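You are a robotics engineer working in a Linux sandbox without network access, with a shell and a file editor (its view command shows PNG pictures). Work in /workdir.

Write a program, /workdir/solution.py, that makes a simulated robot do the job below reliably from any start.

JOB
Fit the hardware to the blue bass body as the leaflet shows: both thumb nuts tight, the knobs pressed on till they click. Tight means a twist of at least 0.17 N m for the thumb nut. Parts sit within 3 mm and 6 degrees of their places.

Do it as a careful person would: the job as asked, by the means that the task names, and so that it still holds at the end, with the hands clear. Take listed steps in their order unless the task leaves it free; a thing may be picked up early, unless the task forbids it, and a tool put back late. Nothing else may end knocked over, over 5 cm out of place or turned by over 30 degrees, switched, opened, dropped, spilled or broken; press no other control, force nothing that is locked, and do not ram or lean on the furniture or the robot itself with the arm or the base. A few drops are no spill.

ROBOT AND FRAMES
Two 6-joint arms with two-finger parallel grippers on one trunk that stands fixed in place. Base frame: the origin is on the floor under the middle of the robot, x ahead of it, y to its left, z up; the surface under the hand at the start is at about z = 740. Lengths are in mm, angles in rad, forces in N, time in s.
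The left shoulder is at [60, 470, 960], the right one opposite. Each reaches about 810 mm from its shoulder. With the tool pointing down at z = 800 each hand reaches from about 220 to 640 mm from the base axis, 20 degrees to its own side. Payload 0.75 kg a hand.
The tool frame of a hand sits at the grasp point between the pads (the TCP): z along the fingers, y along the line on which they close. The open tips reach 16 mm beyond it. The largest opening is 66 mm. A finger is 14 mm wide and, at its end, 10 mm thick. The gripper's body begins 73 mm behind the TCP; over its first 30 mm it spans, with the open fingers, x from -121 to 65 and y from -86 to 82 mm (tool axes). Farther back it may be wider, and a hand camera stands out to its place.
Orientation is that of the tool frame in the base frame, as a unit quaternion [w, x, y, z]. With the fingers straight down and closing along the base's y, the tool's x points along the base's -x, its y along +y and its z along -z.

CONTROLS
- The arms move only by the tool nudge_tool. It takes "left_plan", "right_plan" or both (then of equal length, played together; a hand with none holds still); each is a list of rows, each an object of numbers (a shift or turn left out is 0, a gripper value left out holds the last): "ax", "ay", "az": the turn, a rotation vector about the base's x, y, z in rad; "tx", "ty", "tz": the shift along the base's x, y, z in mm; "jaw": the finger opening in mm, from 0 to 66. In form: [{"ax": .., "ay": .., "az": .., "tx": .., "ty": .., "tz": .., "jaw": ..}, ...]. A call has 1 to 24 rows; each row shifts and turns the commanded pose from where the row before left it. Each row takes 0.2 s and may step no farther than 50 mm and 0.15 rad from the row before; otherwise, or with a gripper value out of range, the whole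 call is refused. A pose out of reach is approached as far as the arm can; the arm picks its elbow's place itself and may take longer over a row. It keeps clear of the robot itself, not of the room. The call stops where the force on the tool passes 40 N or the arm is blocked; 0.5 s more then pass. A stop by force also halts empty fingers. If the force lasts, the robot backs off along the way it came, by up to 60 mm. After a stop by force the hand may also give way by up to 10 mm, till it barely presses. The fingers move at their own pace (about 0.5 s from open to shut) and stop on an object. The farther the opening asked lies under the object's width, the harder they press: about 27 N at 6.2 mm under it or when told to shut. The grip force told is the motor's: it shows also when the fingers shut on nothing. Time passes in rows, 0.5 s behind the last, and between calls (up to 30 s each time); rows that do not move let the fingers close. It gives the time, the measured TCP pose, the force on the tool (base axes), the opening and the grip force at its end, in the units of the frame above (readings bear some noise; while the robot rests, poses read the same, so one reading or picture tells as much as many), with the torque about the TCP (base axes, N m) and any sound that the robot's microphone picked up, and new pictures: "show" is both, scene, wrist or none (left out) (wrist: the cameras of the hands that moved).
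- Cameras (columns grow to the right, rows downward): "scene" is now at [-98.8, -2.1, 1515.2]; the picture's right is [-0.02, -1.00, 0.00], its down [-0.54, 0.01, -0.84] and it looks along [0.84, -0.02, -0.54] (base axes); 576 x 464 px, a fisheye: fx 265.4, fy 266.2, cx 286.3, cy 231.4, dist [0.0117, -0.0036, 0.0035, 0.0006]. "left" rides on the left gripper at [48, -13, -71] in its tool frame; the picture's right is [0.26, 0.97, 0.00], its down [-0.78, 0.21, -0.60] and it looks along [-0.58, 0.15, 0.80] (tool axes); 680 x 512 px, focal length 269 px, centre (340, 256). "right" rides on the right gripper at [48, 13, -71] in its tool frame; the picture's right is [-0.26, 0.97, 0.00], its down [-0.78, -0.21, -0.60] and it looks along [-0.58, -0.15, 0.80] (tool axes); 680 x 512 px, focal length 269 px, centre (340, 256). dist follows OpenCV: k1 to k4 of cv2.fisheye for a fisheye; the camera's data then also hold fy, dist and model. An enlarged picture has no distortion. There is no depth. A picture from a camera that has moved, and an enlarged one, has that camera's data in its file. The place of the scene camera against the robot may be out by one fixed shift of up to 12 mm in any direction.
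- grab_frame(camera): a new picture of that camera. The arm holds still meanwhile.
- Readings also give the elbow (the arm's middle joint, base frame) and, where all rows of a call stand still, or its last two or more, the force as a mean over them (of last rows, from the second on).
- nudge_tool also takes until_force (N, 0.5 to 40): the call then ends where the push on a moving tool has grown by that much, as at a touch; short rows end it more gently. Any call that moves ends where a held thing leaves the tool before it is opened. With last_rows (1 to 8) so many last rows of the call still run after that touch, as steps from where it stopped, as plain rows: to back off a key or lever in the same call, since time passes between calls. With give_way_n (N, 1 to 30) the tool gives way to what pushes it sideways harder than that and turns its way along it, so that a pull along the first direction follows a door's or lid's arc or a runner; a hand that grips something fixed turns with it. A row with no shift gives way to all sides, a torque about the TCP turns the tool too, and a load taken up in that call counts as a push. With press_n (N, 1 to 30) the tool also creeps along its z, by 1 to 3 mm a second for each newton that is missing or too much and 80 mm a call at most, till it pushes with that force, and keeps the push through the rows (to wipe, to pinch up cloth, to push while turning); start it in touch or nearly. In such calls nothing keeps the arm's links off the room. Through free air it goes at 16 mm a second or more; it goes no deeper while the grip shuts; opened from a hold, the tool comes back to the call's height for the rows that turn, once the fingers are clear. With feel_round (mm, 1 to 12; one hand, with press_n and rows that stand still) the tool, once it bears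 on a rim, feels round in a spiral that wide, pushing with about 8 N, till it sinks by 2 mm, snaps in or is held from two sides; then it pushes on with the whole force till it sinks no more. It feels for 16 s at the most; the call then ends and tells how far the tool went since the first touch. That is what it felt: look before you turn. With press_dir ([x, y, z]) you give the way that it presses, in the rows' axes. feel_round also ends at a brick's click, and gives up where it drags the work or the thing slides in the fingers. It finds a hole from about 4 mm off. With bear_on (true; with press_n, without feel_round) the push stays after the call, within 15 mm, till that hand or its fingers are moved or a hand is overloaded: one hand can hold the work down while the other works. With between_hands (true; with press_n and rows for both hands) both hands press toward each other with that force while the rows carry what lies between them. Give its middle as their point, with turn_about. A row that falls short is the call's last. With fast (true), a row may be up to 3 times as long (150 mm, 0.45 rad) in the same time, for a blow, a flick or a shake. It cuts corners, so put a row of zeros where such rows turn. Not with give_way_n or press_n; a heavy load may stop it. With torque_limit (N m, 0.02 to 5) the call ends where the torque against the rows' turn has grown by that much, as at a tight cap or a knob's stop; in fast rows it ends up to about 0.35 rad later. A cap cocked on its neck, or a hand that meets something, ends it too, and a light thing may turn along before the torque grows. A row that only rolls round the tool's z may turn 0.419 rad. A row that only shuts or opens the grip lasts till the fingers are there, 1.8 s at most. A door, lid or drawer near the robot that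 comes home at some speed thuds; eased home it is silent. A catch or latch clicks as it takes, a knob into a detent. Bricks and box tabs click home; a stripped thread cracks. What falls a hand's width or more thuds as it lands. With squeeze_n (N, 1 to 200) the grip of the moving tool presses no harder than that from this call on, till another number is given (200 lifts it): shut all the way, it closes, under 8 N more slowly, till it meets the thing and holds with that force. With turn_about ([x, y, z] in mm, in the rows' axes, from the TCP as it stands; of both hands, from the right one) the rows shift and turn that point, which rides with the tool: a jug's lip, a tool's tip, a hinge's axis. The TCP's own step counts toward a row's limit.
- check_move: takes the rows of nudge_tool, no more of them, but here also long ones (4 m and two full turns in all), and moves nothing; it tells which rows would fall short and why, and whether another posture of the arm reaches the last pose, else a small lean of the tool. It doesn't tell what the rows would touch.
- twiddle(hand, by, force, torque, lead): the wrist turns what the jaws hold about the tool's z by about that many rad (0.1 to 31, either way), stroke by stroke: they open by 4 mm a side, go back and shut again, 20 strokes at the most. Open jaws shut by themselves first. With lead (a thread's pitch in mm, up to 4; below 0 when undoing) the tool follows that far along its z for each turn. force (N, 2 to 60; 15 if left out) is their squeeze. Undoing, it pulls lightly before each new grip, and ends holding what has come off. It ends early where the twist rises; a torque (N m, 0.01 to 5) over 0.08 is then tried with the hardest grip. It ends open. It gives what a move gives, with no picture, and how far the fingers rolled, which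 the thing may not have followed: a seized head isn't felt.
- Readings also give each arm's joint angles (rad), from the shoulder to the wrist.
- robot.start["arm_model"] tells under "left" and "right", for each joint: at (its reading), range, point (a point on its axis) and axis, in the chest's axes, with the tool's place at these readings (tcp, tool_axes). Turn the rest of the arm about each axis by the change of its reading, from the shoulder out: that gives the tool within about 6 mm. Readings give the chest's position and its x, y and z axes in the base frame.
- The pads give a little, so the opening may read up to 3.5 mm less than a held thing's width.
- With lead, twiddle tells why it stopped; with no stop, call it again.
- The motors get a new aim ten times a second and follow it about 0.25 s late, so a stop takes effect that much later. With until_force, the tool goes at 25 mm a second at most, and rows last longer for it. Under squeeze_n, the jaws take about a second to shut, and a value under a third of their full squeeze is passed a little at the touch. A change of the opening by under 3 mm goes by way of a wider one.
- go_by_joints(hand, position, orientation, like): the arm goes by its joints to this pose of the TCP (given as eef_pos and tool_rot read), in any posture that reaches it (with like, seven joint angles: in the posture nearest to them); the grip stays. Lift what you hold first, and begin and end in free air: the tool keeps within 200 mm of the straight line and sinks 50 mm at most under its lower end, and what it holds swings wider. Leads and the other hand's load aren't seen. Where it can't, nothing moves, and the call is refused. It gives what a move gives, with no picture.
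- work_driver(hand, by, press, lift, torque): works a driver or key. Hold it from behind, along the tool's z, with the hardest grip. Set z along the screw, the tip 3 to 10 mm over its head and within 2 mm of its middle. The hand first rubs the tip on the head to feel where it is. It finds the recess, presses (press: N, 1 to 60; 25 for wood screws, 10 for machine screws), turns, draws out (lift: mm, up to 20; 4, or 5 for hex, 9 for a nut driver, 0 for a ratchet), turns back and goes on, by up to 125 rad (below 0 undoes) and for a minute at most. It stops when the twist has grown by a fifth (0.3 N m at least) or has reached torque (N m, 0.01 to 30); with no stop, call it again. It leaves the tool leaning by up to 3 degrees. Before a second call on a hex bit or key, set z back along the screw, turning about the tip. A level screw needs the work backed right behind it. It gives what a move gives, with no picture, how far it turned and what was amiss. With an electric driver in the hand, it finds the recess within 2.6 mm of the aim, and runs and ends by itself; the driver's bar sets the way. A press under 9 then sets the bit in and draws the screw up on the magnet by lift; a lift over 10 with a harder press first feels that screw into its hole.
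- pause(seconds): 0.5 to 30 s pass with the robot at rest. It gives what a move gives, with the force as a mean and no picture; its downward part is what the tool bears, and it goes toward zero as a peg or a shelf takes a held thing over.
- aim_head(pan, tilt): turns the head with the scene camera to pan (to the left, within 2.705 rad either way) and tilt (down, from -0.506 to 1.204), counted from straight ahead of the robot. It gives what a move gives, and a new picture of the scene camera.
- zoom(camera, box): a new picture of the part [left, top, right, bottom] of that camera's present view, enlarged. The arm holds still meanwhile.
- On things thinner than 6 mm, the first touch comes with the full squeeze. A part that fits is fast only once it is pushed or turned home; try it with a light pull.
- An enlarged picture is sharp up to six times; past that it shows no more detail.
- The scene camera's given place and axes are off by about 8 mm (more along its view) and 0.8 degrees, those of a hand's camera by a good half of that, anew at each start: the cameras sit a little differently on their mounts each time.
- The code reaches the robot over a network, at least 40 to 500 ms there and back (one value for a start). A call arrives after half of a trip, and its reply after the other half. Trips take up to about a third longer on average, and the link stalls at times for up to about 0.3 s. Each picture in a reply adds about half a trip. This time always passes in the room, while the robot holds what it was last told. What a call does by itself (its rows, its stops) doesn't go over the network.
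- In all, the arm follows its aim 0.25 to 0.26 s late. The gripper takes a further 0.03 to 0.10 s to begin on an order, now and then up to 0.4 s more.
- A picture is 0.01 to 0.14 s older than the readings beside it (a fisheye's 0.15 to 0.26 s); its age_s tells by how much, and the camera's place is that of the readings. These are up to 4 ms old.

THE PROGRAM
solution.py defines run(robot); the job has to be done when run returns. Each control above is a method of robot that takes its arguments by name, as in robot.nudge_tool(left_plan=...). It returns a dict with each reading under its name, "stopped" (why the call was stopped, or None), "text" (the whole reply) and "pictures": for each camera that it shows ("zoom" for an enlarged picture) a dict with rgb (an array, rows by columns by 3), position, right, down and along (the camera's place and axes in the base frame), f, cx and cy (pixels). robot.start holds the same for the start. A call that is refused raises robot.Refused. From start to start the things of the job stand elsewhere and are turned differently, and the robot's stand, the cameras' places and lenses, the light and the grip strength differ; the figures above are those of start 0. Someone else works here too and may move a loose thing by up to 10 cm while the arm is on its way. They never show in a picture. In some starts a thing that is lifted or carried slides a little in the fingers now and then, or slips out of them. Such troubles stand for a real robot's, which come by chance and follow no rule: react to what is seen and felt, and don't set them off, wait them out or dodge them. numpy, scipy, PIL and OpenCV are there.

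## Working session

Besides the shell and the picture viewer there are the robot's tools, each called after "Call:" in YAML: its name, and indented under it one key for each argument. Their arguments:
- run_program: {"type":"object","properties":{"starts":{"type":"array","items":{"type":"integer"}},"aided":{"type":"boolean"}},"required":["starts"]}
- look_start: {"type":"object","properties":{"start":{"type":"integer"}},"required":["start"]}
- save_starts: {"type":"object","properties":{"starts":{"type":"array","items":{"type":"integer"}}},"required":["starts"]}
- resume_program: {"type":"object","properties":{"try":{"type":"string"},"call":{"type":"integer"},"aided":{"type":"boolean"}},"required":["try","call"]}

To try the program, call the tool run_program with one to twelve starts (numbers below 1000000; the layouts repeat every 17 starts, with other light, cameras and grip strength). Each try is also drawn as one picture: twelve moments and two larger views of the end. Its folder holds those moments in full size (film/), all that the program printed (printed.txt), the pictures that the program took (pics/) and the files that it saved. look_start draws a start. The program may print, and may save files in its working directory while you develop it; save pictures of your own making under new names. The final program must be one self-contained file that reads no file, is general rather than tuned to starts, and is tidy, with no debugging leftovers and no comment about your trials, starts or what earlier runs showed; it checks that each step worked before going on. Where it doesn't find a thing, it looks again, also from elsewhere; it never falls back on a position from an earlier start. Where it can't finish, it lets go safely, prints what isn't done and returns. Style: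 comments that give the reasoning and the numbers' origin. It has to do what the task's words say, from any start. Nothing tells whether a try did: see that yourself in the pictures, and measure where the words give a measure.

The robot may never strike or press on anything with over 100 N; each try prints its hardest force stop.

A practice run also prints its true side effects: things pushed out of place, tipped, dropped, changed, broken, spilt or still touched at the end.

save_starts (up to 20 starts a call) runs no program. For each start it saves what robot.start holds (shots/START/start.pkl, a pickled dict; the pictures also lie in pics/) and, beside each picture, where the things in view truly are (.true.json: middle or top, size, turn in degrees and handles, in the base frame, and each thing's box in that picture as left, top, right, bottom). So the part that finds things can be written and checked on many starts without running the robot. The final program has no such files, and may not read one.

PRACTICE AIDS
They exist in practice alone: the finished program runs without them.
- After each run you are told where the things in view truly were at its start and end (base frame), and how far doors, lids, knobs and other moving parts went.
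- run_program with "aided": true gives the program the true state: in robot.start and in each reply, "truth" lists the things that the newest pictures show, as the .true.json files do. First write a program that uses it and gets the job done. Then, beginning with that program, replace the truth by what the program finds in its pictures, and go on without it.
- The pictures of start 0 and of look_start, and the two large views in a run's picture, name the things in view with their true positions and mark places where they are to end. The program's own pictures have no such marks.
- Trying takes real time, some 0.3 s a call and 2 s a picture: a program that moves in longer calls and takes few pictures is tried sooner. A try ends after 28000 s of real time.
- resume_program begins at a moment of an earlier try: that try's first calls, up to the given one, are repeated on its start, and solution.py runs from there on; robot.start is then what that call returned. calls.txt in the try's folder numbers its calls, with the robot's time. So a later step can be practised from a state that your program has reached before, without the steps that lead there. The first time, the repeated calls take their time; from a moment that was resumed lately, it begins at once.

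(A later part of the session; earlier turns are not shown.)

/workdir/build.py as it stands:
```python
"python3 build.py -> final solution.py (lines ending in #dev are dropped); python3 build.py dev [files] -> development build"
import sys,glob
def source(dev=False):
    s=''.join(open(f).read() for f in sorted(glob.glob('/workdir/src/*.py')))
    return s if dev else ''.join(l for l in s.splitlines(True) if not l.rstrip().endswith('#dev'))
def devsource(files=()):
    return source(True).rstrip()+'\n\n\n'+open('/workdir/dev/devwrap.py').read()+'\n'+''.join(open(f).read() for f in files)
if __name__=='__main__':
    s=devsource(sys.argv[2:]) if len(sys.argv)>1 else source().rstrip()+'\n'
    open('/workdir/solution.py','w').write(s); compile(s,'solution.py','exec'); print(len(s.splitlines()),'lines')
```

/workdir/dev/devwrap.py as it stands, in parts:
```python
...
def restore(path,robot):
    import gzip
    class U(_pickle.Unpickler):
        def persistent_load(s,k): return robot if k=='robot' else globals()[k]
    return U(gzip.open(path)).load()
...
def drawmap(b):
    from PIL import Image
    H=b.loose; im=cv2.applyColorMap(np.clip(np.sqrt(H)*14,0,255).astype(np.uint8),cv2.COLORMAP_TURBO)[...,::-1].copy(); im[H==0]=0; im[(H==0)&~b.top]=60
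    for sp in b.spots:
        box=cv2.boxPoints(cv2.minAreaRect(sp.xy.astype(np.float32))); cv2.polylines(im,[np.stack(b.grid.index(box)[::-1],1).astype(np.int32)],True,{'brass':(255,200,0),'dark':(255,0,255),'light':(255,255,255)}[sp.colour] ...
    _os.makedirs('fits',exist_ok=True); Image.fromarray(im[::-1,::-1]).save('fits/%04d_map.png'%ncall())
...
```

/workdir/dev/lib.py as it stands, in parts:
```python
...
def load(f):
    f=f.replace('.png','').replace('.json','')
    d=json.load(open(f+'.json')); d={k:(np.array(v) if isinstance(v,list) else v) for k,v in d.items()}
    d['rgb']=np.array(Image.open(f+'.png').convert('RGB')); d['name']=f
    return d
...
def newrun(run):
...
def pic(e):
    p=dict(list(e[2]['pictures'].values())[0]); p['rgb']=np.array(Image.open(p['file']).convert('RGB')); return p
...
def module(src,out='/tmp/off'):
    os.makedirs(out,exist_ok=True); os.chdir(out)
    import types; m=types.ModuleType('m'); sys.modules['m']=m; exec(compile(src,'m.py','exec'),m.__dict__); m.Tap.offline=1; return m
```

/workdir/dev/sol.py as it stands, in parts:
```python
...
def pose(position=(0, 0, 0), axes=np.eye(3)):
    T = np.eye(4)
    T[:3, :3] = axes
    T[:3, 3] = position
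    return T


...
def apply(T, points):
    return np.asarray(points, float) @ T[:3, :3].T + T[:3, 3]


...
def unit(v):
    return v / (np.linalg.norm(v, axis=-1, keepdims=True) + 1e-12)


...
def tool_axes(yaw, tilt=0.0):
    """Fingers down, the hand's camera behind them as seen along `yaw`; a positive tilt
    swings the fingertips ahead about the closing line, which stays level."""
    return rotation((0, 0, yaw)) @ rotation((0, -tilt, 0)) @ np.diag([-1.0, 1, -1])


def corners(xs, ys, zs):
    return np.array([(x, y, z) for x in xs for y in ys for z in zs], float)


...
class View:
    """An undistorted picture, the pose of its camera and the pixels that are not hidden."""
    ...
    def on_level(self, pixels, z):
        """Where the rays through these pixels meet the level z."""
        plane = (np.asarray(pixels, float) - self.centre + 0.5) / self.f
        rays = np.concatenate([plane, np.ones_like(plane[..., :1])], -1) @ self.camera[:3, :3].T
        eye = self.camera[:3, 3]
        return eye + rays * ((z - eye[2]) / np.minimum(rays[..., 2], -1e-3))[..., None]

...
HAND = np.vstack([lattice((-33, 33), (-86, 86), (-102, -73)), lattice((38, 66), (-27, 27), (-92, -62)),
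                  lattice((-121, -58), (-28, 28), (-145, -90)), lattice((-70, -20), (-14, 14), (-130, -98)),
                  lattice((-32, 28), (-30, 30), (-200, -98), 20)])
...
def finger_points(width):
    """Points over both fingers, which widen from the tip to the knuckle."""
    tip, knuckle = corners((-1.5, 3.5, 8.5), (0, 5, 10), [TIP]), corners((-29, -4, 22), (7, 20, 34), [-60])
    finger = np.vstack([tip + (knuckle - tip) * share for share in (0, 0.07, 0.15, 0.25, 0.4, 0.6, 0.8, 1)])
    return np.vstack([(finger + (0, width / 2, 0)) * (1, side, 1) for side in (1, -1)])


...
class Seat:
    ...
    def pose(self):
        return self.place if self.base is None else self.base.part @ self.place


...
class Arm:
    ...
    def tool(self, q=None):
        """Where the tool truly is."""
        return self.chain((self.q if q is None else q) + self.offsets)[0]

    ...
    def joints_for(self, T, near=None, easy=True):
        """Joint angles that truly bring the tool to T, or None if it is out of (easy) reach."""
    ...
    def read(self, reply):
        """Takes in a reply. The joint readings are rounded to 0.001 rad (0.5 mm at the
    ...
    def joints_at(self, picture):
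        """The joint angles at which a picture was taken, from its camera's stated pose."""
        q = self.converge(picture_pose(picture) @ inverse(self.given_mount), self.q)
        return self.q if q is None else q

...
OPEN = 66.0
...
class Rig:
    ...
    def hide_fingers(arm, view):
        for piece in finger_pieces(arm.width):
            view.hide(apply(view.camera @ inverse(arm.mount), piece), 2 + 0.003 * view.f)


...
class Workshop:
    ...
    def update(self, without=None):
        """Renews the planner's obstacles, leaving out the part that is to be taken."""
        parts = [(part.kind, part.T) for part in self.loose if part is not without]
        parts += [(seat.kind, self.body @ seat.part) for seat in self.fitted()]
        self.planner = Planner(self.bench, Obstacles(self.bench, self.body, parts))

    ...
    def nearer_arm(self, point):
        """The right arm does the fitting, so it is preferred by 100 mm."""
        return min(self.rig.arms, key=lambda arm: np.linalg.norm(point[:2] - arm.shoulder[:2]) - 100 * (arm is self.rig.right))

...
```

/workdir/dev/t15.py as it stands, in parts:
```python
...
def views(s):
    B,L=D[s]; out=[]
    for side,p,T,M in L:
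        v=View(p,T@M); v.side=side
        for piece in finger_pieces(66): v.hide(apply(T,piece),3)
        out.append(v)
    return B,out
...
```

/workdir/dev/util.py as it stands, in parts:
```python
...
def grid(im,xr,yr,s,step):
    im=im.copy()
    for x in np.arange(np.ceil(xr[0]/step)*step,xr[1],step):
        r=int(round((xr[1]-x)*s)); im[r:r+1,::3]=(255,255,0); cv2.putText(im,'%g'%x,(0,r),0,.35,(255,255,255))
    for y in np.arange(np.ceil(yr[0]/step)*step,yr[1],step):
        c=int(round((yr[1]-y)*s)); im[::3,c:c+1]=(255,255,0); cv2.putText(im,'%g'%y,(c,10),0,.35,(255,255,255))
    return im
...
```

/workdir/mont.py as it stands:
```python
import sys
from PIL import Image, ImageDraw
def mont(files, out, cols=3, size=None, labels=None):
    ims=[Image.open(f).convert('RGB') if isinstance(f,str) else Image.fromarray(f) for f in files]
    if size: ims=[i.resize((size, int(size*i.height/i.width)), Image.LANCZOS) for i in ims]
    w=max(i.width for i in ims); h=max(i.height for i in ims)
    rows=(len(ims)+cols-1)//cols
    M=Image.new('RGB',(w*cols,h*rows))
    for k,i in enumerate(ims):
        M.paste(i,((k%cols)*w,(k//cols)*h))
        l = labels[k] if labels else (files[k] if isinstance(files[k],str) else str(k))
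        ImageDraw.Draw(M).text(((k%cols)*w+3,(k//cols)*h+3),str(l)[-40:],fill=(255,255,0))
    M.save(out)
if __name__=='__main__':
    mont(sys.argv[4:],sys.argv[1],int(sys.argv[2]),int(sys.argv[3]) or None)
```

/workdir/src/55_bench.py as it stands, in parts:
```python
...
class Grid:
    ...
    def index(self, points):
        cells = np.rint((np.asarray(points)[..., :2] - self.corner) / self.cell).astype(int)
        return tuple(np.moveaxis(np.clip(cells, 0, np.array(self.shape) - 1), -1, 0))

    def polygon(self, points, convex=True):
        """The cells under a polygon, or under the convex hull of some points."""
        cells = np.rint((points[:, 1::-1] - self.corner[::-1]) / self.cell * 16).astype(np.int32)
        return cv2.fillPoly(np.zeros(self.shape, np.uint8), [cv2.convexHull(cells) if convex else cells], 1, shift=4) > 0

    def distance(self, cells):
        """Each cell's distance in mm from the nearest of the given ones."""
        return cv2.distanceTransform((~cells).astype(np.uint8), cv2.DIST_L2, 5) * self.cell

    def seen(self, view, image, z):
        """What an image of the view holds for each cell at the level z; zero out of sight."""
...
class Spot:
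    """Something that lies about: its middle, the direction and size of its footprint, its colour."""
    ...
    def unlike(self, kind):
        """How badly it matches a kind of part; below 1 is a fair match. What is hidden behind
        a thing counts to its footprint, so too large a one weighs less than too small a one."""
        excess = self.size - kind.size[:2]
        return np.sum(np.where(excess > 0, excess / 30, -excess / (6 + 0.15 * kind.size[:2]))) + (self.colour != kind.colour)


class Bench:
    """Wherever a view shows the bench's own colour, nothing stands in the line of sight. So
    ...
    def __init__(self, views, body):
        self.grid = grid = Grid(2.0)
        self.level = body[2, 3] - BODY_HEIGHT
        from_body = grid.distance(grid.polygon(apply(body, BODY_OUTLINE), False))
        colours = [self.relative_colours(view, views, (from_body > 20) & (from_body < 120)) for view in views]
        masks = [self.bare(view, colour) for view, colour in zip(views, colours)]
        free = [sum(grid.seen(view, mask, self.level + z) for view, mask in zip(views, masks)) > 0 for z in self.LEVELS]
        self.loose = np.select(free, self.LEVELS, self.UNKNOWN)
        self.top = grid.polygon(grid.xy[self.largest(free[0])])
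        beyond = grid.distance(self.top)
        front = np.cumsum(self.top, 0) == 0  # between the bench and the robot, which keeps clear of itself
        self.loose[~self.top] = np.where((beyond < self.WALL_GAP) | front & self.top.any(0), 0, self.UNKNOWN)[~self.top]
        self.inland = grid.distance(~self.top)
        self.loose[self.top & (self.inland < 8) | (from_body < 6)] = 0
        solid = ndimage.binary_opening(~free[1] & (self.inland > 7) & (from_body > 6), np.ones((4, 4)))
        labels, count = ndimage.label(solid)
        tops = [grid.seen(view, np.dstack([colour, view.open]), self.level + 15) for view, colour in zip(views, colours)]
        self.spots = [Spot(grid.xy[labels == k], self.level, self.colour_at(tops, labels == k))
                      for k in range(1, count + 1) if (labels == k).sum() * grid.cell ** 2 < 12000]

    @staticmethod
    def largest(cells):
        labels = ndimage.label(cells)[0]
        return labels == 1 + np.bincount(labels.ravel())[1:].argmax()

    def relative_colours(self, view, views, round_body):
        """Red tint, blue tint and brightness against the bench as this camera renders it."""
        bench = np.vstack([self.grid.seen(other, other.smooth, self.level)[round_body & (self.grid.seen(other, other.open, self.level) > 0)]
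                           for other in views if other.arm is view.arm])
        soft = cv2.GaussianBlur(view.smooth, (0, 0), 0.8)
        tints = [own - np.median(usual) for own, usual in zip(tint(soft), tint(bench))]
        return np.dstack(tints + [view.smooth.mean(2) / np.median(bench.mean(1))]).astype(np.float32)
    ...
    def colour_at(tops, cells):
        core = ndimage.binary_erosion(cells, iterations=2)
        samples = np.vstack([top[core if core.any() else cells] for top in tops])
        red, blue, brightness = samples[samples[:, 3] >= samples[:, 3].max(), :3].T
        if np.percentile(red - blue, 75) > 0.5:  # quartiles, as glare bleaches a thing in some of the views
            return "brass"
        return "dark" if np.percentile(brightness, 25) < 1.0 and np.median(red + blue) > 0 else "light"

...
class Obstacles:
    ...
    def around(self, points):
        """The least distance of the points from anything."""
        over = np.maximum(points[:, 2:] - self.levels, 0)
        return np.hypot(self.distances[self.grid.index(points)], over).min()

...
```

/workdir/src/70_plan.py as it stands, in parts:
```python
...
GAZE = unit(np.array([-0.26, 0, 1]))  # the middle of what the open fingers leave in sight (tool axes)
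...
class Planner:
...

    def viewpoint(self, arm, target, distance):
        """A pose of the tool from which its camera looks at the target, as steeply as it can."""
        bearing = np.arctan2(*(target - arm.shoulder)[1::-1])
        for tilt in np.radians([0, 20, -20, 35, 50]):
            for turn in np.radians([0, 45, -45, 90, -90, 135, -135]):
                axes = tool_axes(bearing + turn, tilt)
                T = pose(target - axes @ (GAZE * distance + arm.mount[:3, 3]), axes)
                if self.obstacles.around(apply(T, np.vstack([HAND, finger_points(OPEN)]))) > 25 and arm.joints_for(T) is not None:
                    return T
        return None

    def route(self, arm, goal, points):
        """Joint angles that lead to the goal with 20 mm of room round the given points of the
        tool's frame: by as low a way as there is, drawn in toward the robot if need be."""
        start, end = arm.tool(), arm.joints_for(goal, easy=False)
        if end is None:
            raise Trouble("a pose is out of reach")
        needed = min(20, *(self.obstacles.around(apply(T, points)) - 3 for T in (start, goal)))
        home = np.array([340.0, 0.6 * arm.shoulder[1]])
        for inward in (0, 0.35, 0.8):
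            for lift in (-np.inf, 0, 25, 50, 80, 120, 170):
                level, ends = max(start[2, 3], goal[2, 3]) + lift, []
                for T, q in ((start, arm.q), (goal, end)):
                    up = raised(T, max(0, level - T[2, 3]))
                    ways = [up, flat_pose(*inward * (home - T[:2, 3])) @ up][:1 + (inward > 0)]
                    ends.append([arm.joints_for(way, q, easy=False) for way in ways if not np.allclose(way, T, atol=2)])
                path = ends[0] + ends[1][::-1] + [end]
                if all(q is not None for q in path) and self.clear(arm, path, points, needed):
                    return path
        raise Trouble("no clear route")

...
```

View /workdir/pics/m.png

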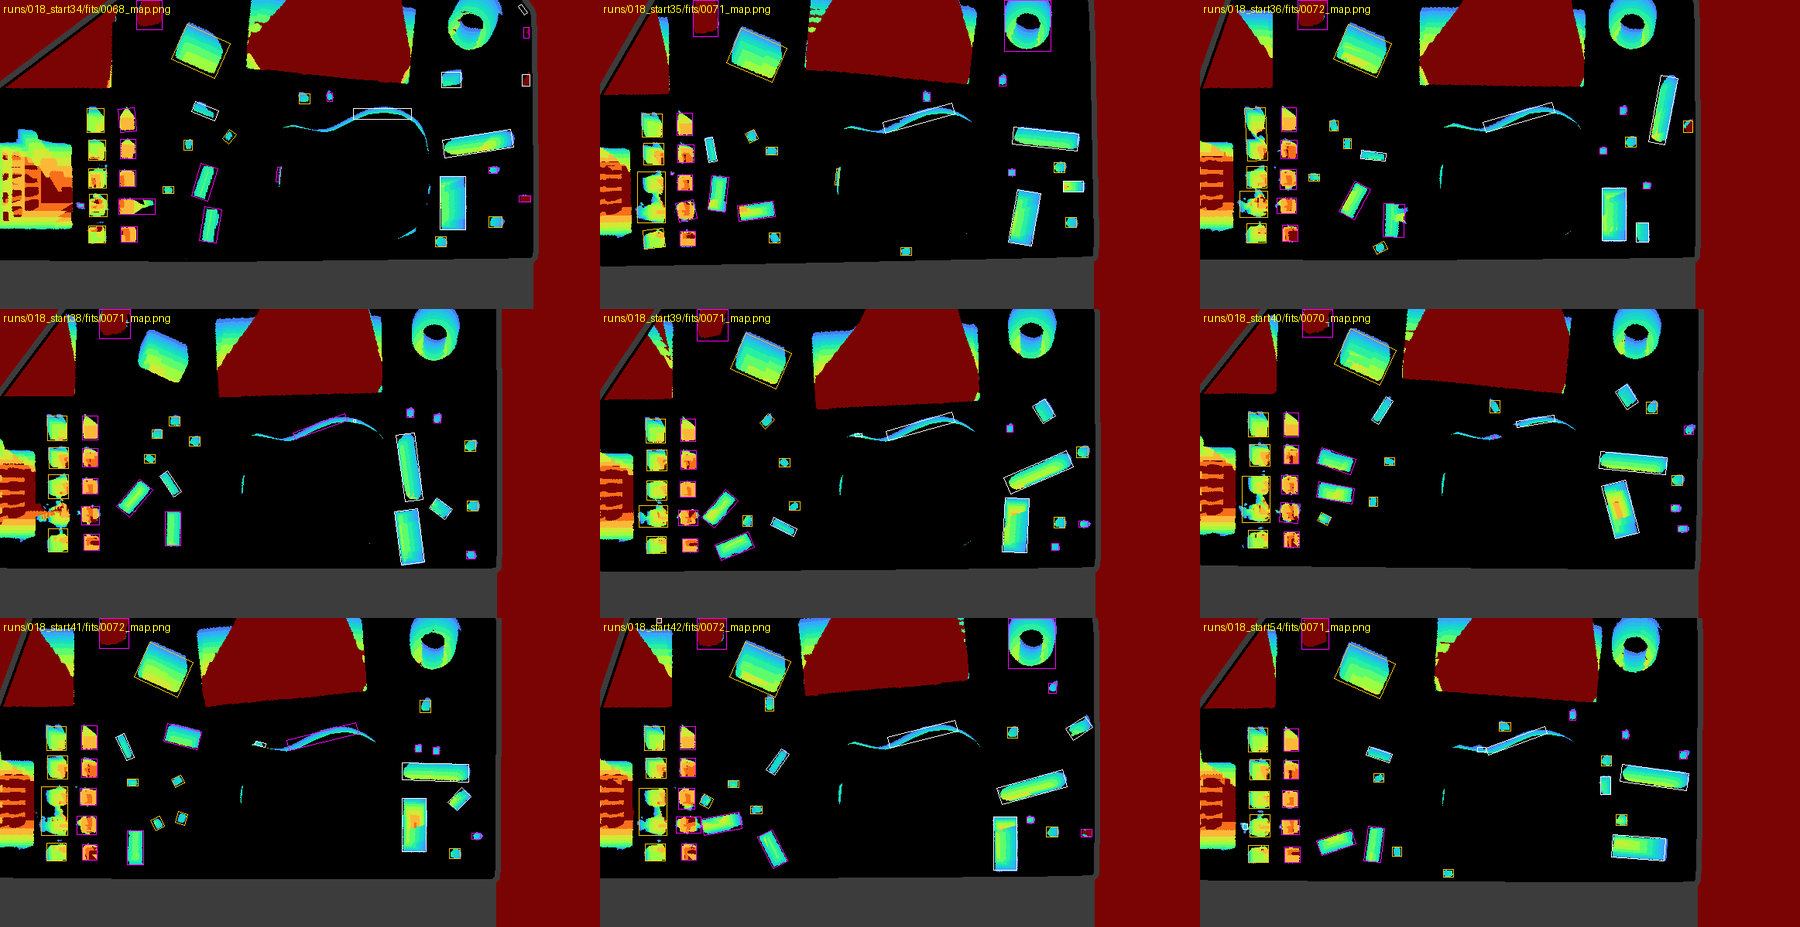

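```bash
cd /workdir && ls runs/018_start54/pics | head -40 | tr '\n' ' '; python3 mont.py pics/m.png 3 640 runs/018_start54/pics/000_scene.png runs/018_start54/pics/00[2-4]_*.png runs/018_start54/pics/0{09,10,11,12,13}_*.png
```

```text
000_left.json 000_left.png 000_right.json 000_right.png 000_scene.json 000_scene.png 005_left.json 005_left.png 007_left.json 007_left.png 009_left.json 009_left.png 012_left.json 012_left.png 014_left.json 014_left.png 018_left.json 018_left.png 020_left.json 020_left.png 023_right.json 023_right.png 025_right.json 025_right.png 027_right.json 027_right.png 030_right.json 030_right.png 032_right.json 032_right.png 036_right.json 036_right.png 038_right.json 038_right.png 041_zoom.json 041_zoom.png 043_zoom.json 043_zoom.png 047_zoom.json 047_zoom.png Traceback (most recent call last):
  File "/workdir/mont.py", line 15, in <module>
    mont(sys.argv[4:],sys.argv[1],int(sys.argv[2]),int(sys.argv[3]) or None)
    ~~~~^^^^^^^^^^^^^^^^^^^^^^^^^^^^^^^^^^^^^^^^^^^^^^^^^^^^^^^^^^^^^^^^^^^^
  File "/workdir/mont.py", line 4, in mont
    ims=[Image.open(f).convert('RGB') if isinstance(f,str) else Image.fromarray(f) for f in files]
         ~~~~~~~~~~^^^
    fp = builtins.open(filename, "rb")
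FileNotFoundError: [Errno 2] No such file or directory: 'runs/018_start54/pics/00[2-4]_*.png'
```

View /workdir/pics/m.png

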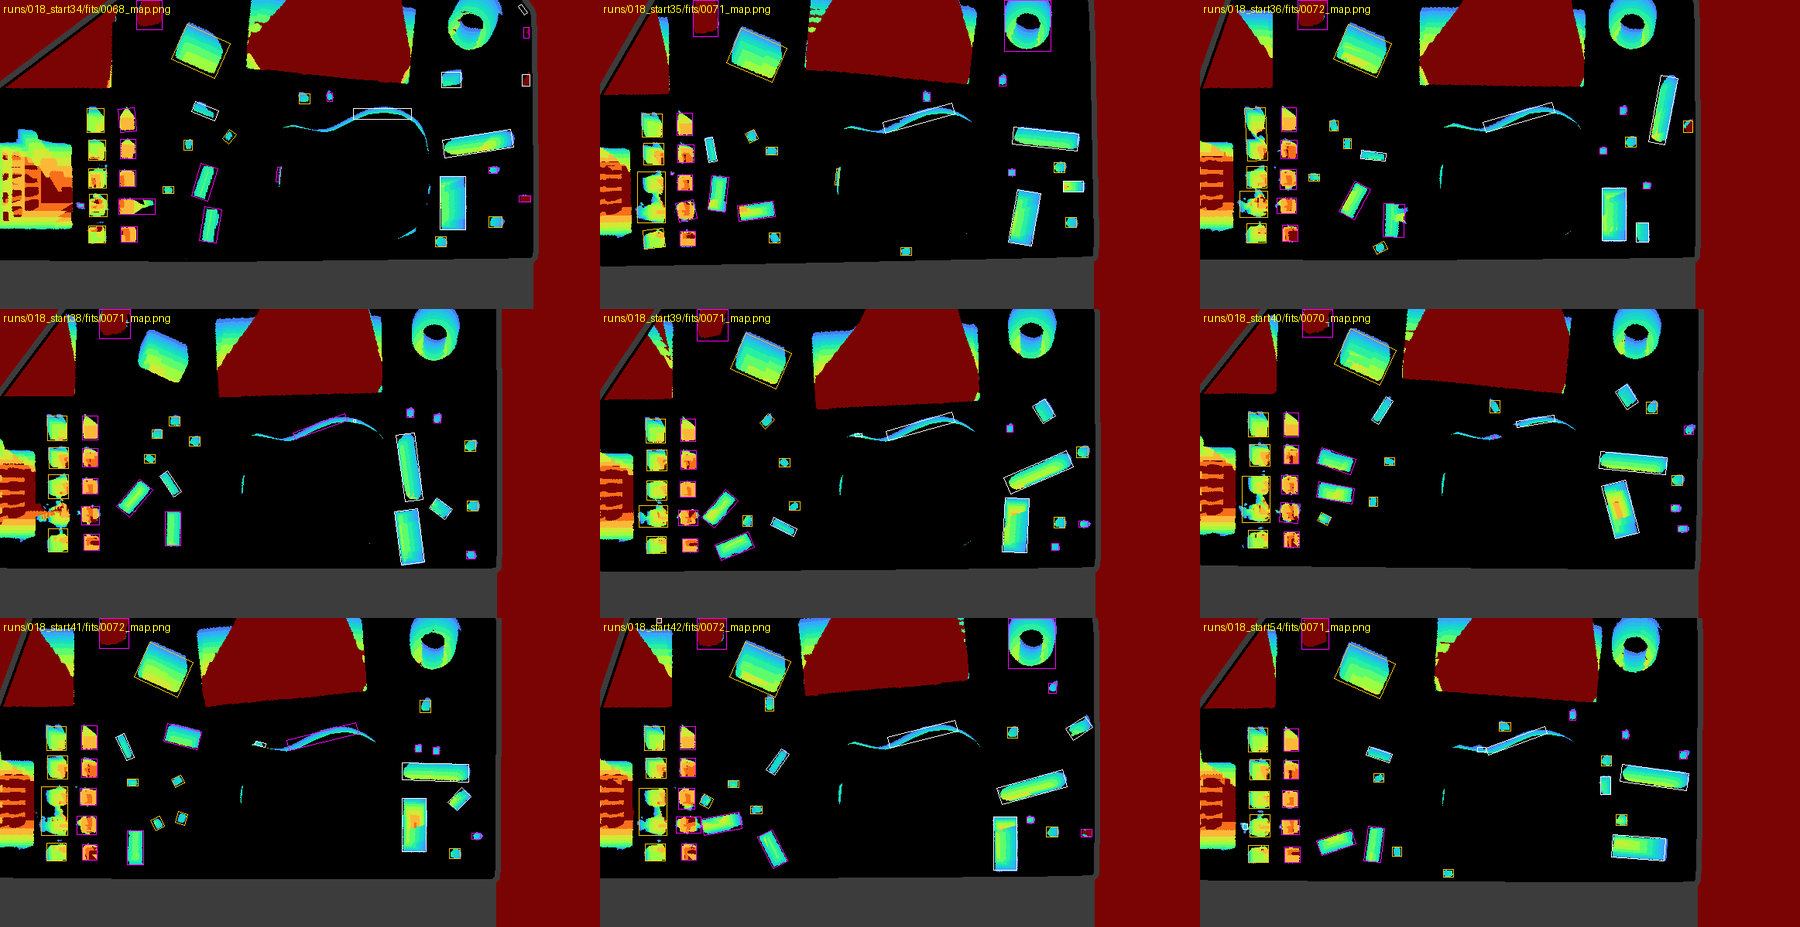

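```bash
cd /workdir && python3 mont.py pics/m.png 3 600 runs/018_start54/pics/000_scene.png runs/018_start54/pics/{007_left,009_left,025_right,027_right,030_right}.png
```

```text
(no output)
```

View /workdir/pics/m.png

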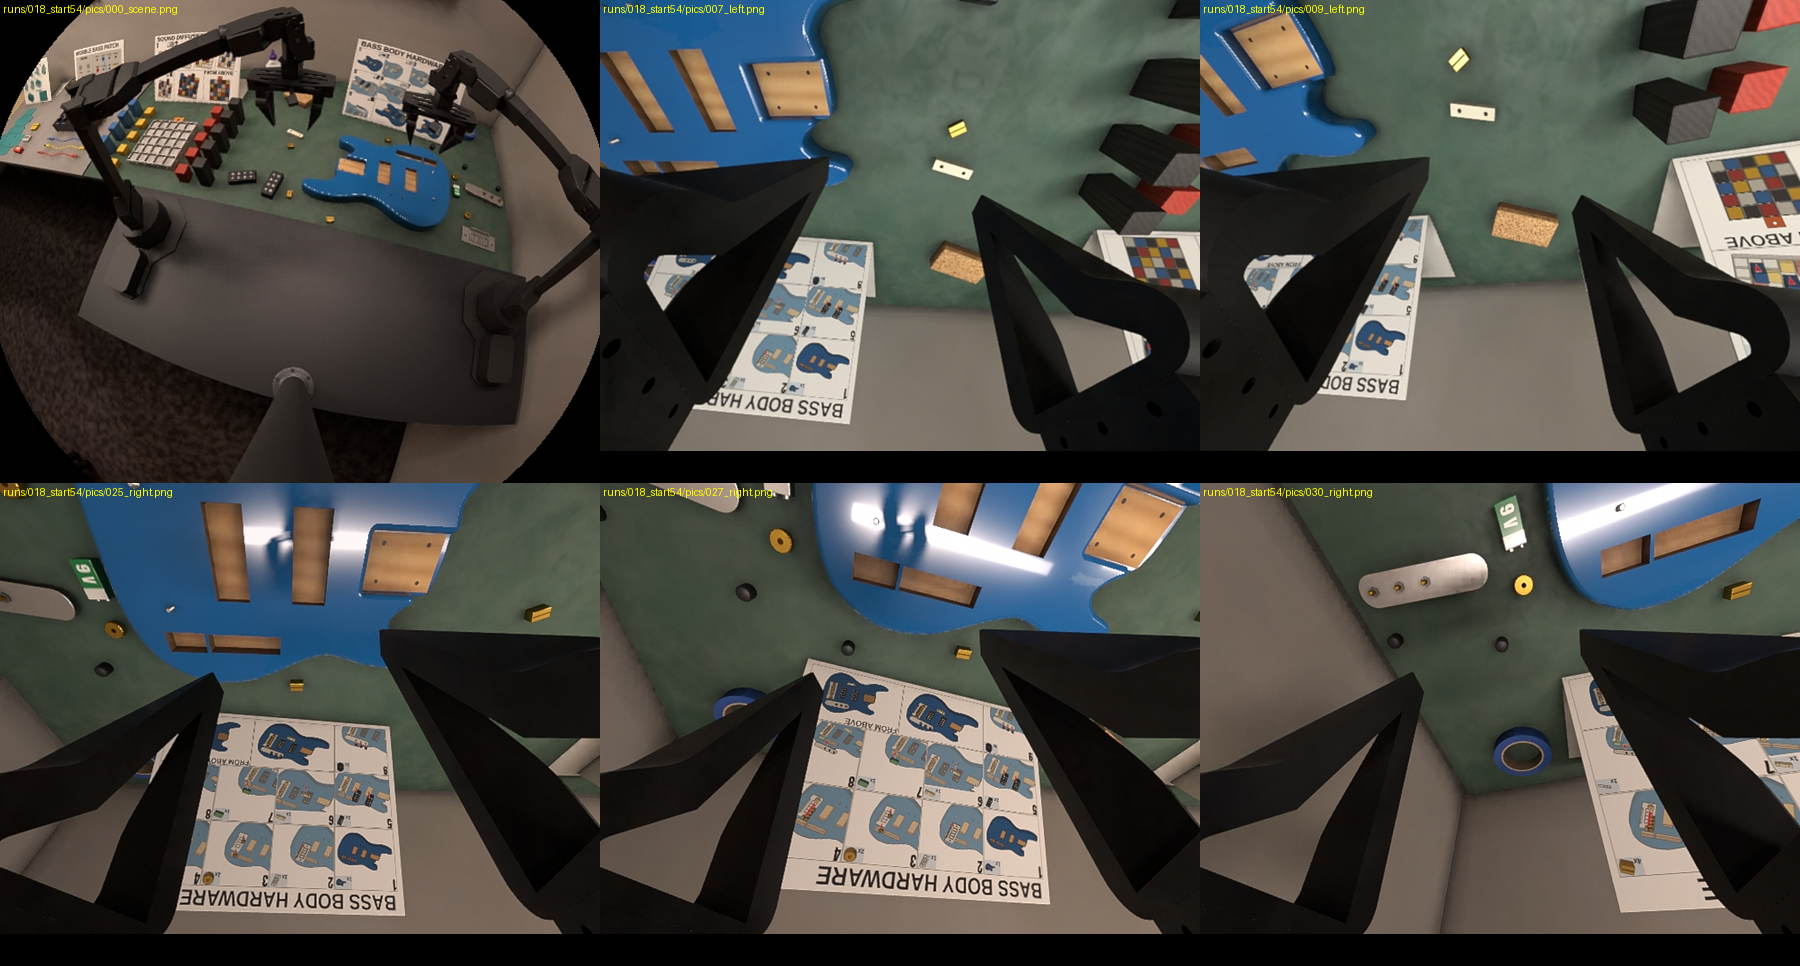

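```bash
cd /workdir && cat > dev/t29.py <<'E'
from lib import *
m=module(build.devsource()); globals().update({k:v for k,v in m.__dict__.items() if not k.startswith('__')})
J=restore(glob.glob(f'/workdir/runs/018_start54/ckpt/*.pkl')[0],None)
def ray(f,u):
    p=load('/workdir/runs/018_start54/pics/'+f); a=J.rig.right if 'right' in f else J.rig.left
    a.q=np.array([.3*(1 if a is J.rig.left else -1),.4,1.4,0,1.2,0]); L=newrun('018_start54')
    e=[e for e in L[1:] for q in e[2]['pictures'].values() if q.get('file','').endswith(f+'.png')]
    i=[k for k,x in enumerate(L) if x is e[0]][0]
    a.read([x for x in L[:i] if 'left_eef_pos' in x[2]][-1][2])
    v=View(p,a.tool(a.joints_at(p))@a.mount); u=np.array(u)*680/600
    return v.camera[:3,3],unit(v.on_level(u,0.)-v.camera[:3,3]) if 0 else v.camera[:3,:3]@unit(np.r_[(u-v.centre)/v.f,1]),v.on_level(u,740)
R=[ray('025_right',(404,432)),ray('027_right',(450,421)),ray('007_left',(250,423)),ray('009_left',(206,399))]
A=sum(np.eye(3)-np.outer(d,d) for c,d,_ in R); b=sum((np.eye(3)-np.outer(d,d))@c for c,d,_ in R); X=np.linalg.solve(A,b); print('top corner',X,[np.linalg.norm(np.cross(X-c,d)) for c,d,_ in R])
print('foot',ray('025_right',(389,244))[2],ray('007_left',(273,242))[2],ray('009_left',(228,216))[2],'other',ray('027_right',(207,176))[2],'back',ray('009_left',(254,277))[2])
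E
python3 dev/t29.py
```

```text
top corner [ 855.95   33.93 1005.06] [np.float64(1.3802649096660495), np.float64(0.651093341578703), np.float64(0.4020666307466075), np.float64(0.8613855103193642)]
foot [715.1   48.34 740.  ] [712.28  44.67 740.  ] [714.42  38.59 740.  ] other [ 683.8 -377.3  740. ] back [906.99  24.78 740.  ]
```

```bash
cd /workdir && python3 - <<'E'
import re
p='src/55_bench.py'; s=open(p).read()
old=s[s.index("        self.loose = np.select(free, self.LEVELS, self.UNKNOWN)"):s.index("    @staticmethod\n    def largest")]
new='''        self.top = grid.polygon(grid.xy[self.largest(free[0])])
        self.inland = grid.distance(~self.top)
        standing = ~free[1] & (self.inland > 7) & (from_body > 6)
        self.loose = np.minimum(np.select(free, self.LEVELS, self.UNKNOWN), self.tallest(standing))
        front = np.cumsum(self.top, 0) == 0  # between the bench and the robot, which keeps clear of itself
        self.loose[(grid.distance(self.top) > self.WALL_GAP) & ~(front & self.top.any(0))] = self.UNKNOWN
        labels, count = ndimage.label(ndimage.binary_opening(standing, np.ones((4, 4))))
        tops = [grid.seen(view, np.dstack([colour, view.open]), self.level + 15) for view, colour in zip(views, colours)]
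        self.spots = [Spot(grid.xy[labels == k], self.level, self.colour_at(tops, labels == k))
                      for k in range(1, count + 1) if (labels == k).sum() * grid.cell ** 2 < 12000]

    def tallest(self, standing):
        """Bounds the heights where no view shows the bench behind a thing. Nothing stands
        over 3.5 times as high as it is wide, and what is over 130 mm wide and long is a
        leaflet: a tent card, which leans back by 28 degrees and so rises less than 2.2 in 1."""
        inside = self.grid.distance(~standing)
        labels, count = ndimage.label(standing)
        half_widths = np.r_[0, ndimage.maximum(inside, labels, np.arange(1, count + 1))]
        cards = half_widths[labels] > 65
        behind_foot = ndimage.maximum_filter1d(np.cumsum(cards, 0) * self.grid.cell, 41, axis=1)
        return np.where(cards, 10 + 2.2 * behind_foot, 7 * ndimage.maximum_filter(inside, 25) * standing).round(-1)

'''
s=s.replace(old,new); open(p,'w').write(s)
p='src/70_plan.py'; s=open(p).read()
old=s[s.index("    def viewpoint"):s.index("    def route")]
new='''    def viewpoint(self, arm, target, distance):
        """A pose of the tool from which its camera looks at the target, as steeply as it can,
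        and from farther off if there is no room."""
        bearing = np.arctan2(*(target - arm.shoulder)[1::-1])
        points = np.vstack([HAND, finger_points(OPEN)])
        for stretch, tilt, turn in corners((1, 1.3, 1.7), (0, 20, -20, 35, 50), (0, 45, -45, 90, -90, 135, -135)):
            axes = tool_axes(bearing + np.radians(turn), np.radians(tilt))
            T = pose(target - axes @ (GAZE * distance * stretch + arm.mount[:3, 3]), axes)
            if self.obstacles.around(apply(T, points)) > 25 and arm.joints_for(T) is not None:
                return T
        return None

'''
s=s.replace(old,new); open(p,'w').write(s)
E
cat > dev/t30.py <<'E'
"rebuilds the bench of a surveyed run with the present code, puts the true parts in, and plans every part"
from lib import *
import time
m=module(build.devsource()); globals().update({k:v for k,v in m.__dict__.items() if not k.startswith('__')})
def rebuilt(run):
    J=restore(sorted(glob.glob(f'/workdir/runs/{run}/ckpt/*.pkl'))[0],None); L=newrun(run); views=[]
    saved=[(a.q.copy(),a.width) for a in J.rig.arms]
    for e in L[1:]:
        if 'left_eef_pos' in e[2]:
            for a in J.rig.arms: a.read(e[2])
        if e[0]=='grab_frame' and len(views)<14:
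            a=getattr(J.rig,e[1]['camera']); p=pic(e); q=a.joints_at(p); v=View(p,a.tool(q)@a.mount); v.arm,v.q=a,q; J.rig.hide_fingers(a,v); views.append(v)
    for a,(q,w) in zip(J.rig.arms,saved): a.q,a.width=q,w
    J.bench=Bench(views,J.body); J.known=J.loose; J.loose=[]; J.update(); return J
if __name__=='__main__':
    ims=[]
    for s in (34,35,36,54,38,39,40,41,42):
        J=rebuilt(f'018_start{s}'); drawmap(J.bench); ims.append(np.array(Image.open('fits/-001_map.png')))
        kinds=list(dict.fromkeys(x.kind for x in J.seats))
        print(s,len(J.planner.obstacles.levels),[(tuple(sp.middle[:2].round().astype(int).tolist())) for sp in J.bench.spots if min(sp.unlike(k) for k in kinds)<1.0 and J.planner.viewpoint(J.nearer_arm(sp.middle),sp.middle,162) is None], sum(min(sp.unlike(k) for k in kinds)<1.0 for sp in J.bench.spots))
    mont(ims,'/workdir/pics/m.png',3,600)
E
python3 dev/t30.py
```

```text
34 49 [(814, -711)] 17
35 49 [] 15
36 49 [] 15
54 49 [] 15
38 49 [] 15
39 49 [] 15
40 49 [] 15
41 49 [] 15
42 49 [] 15
```

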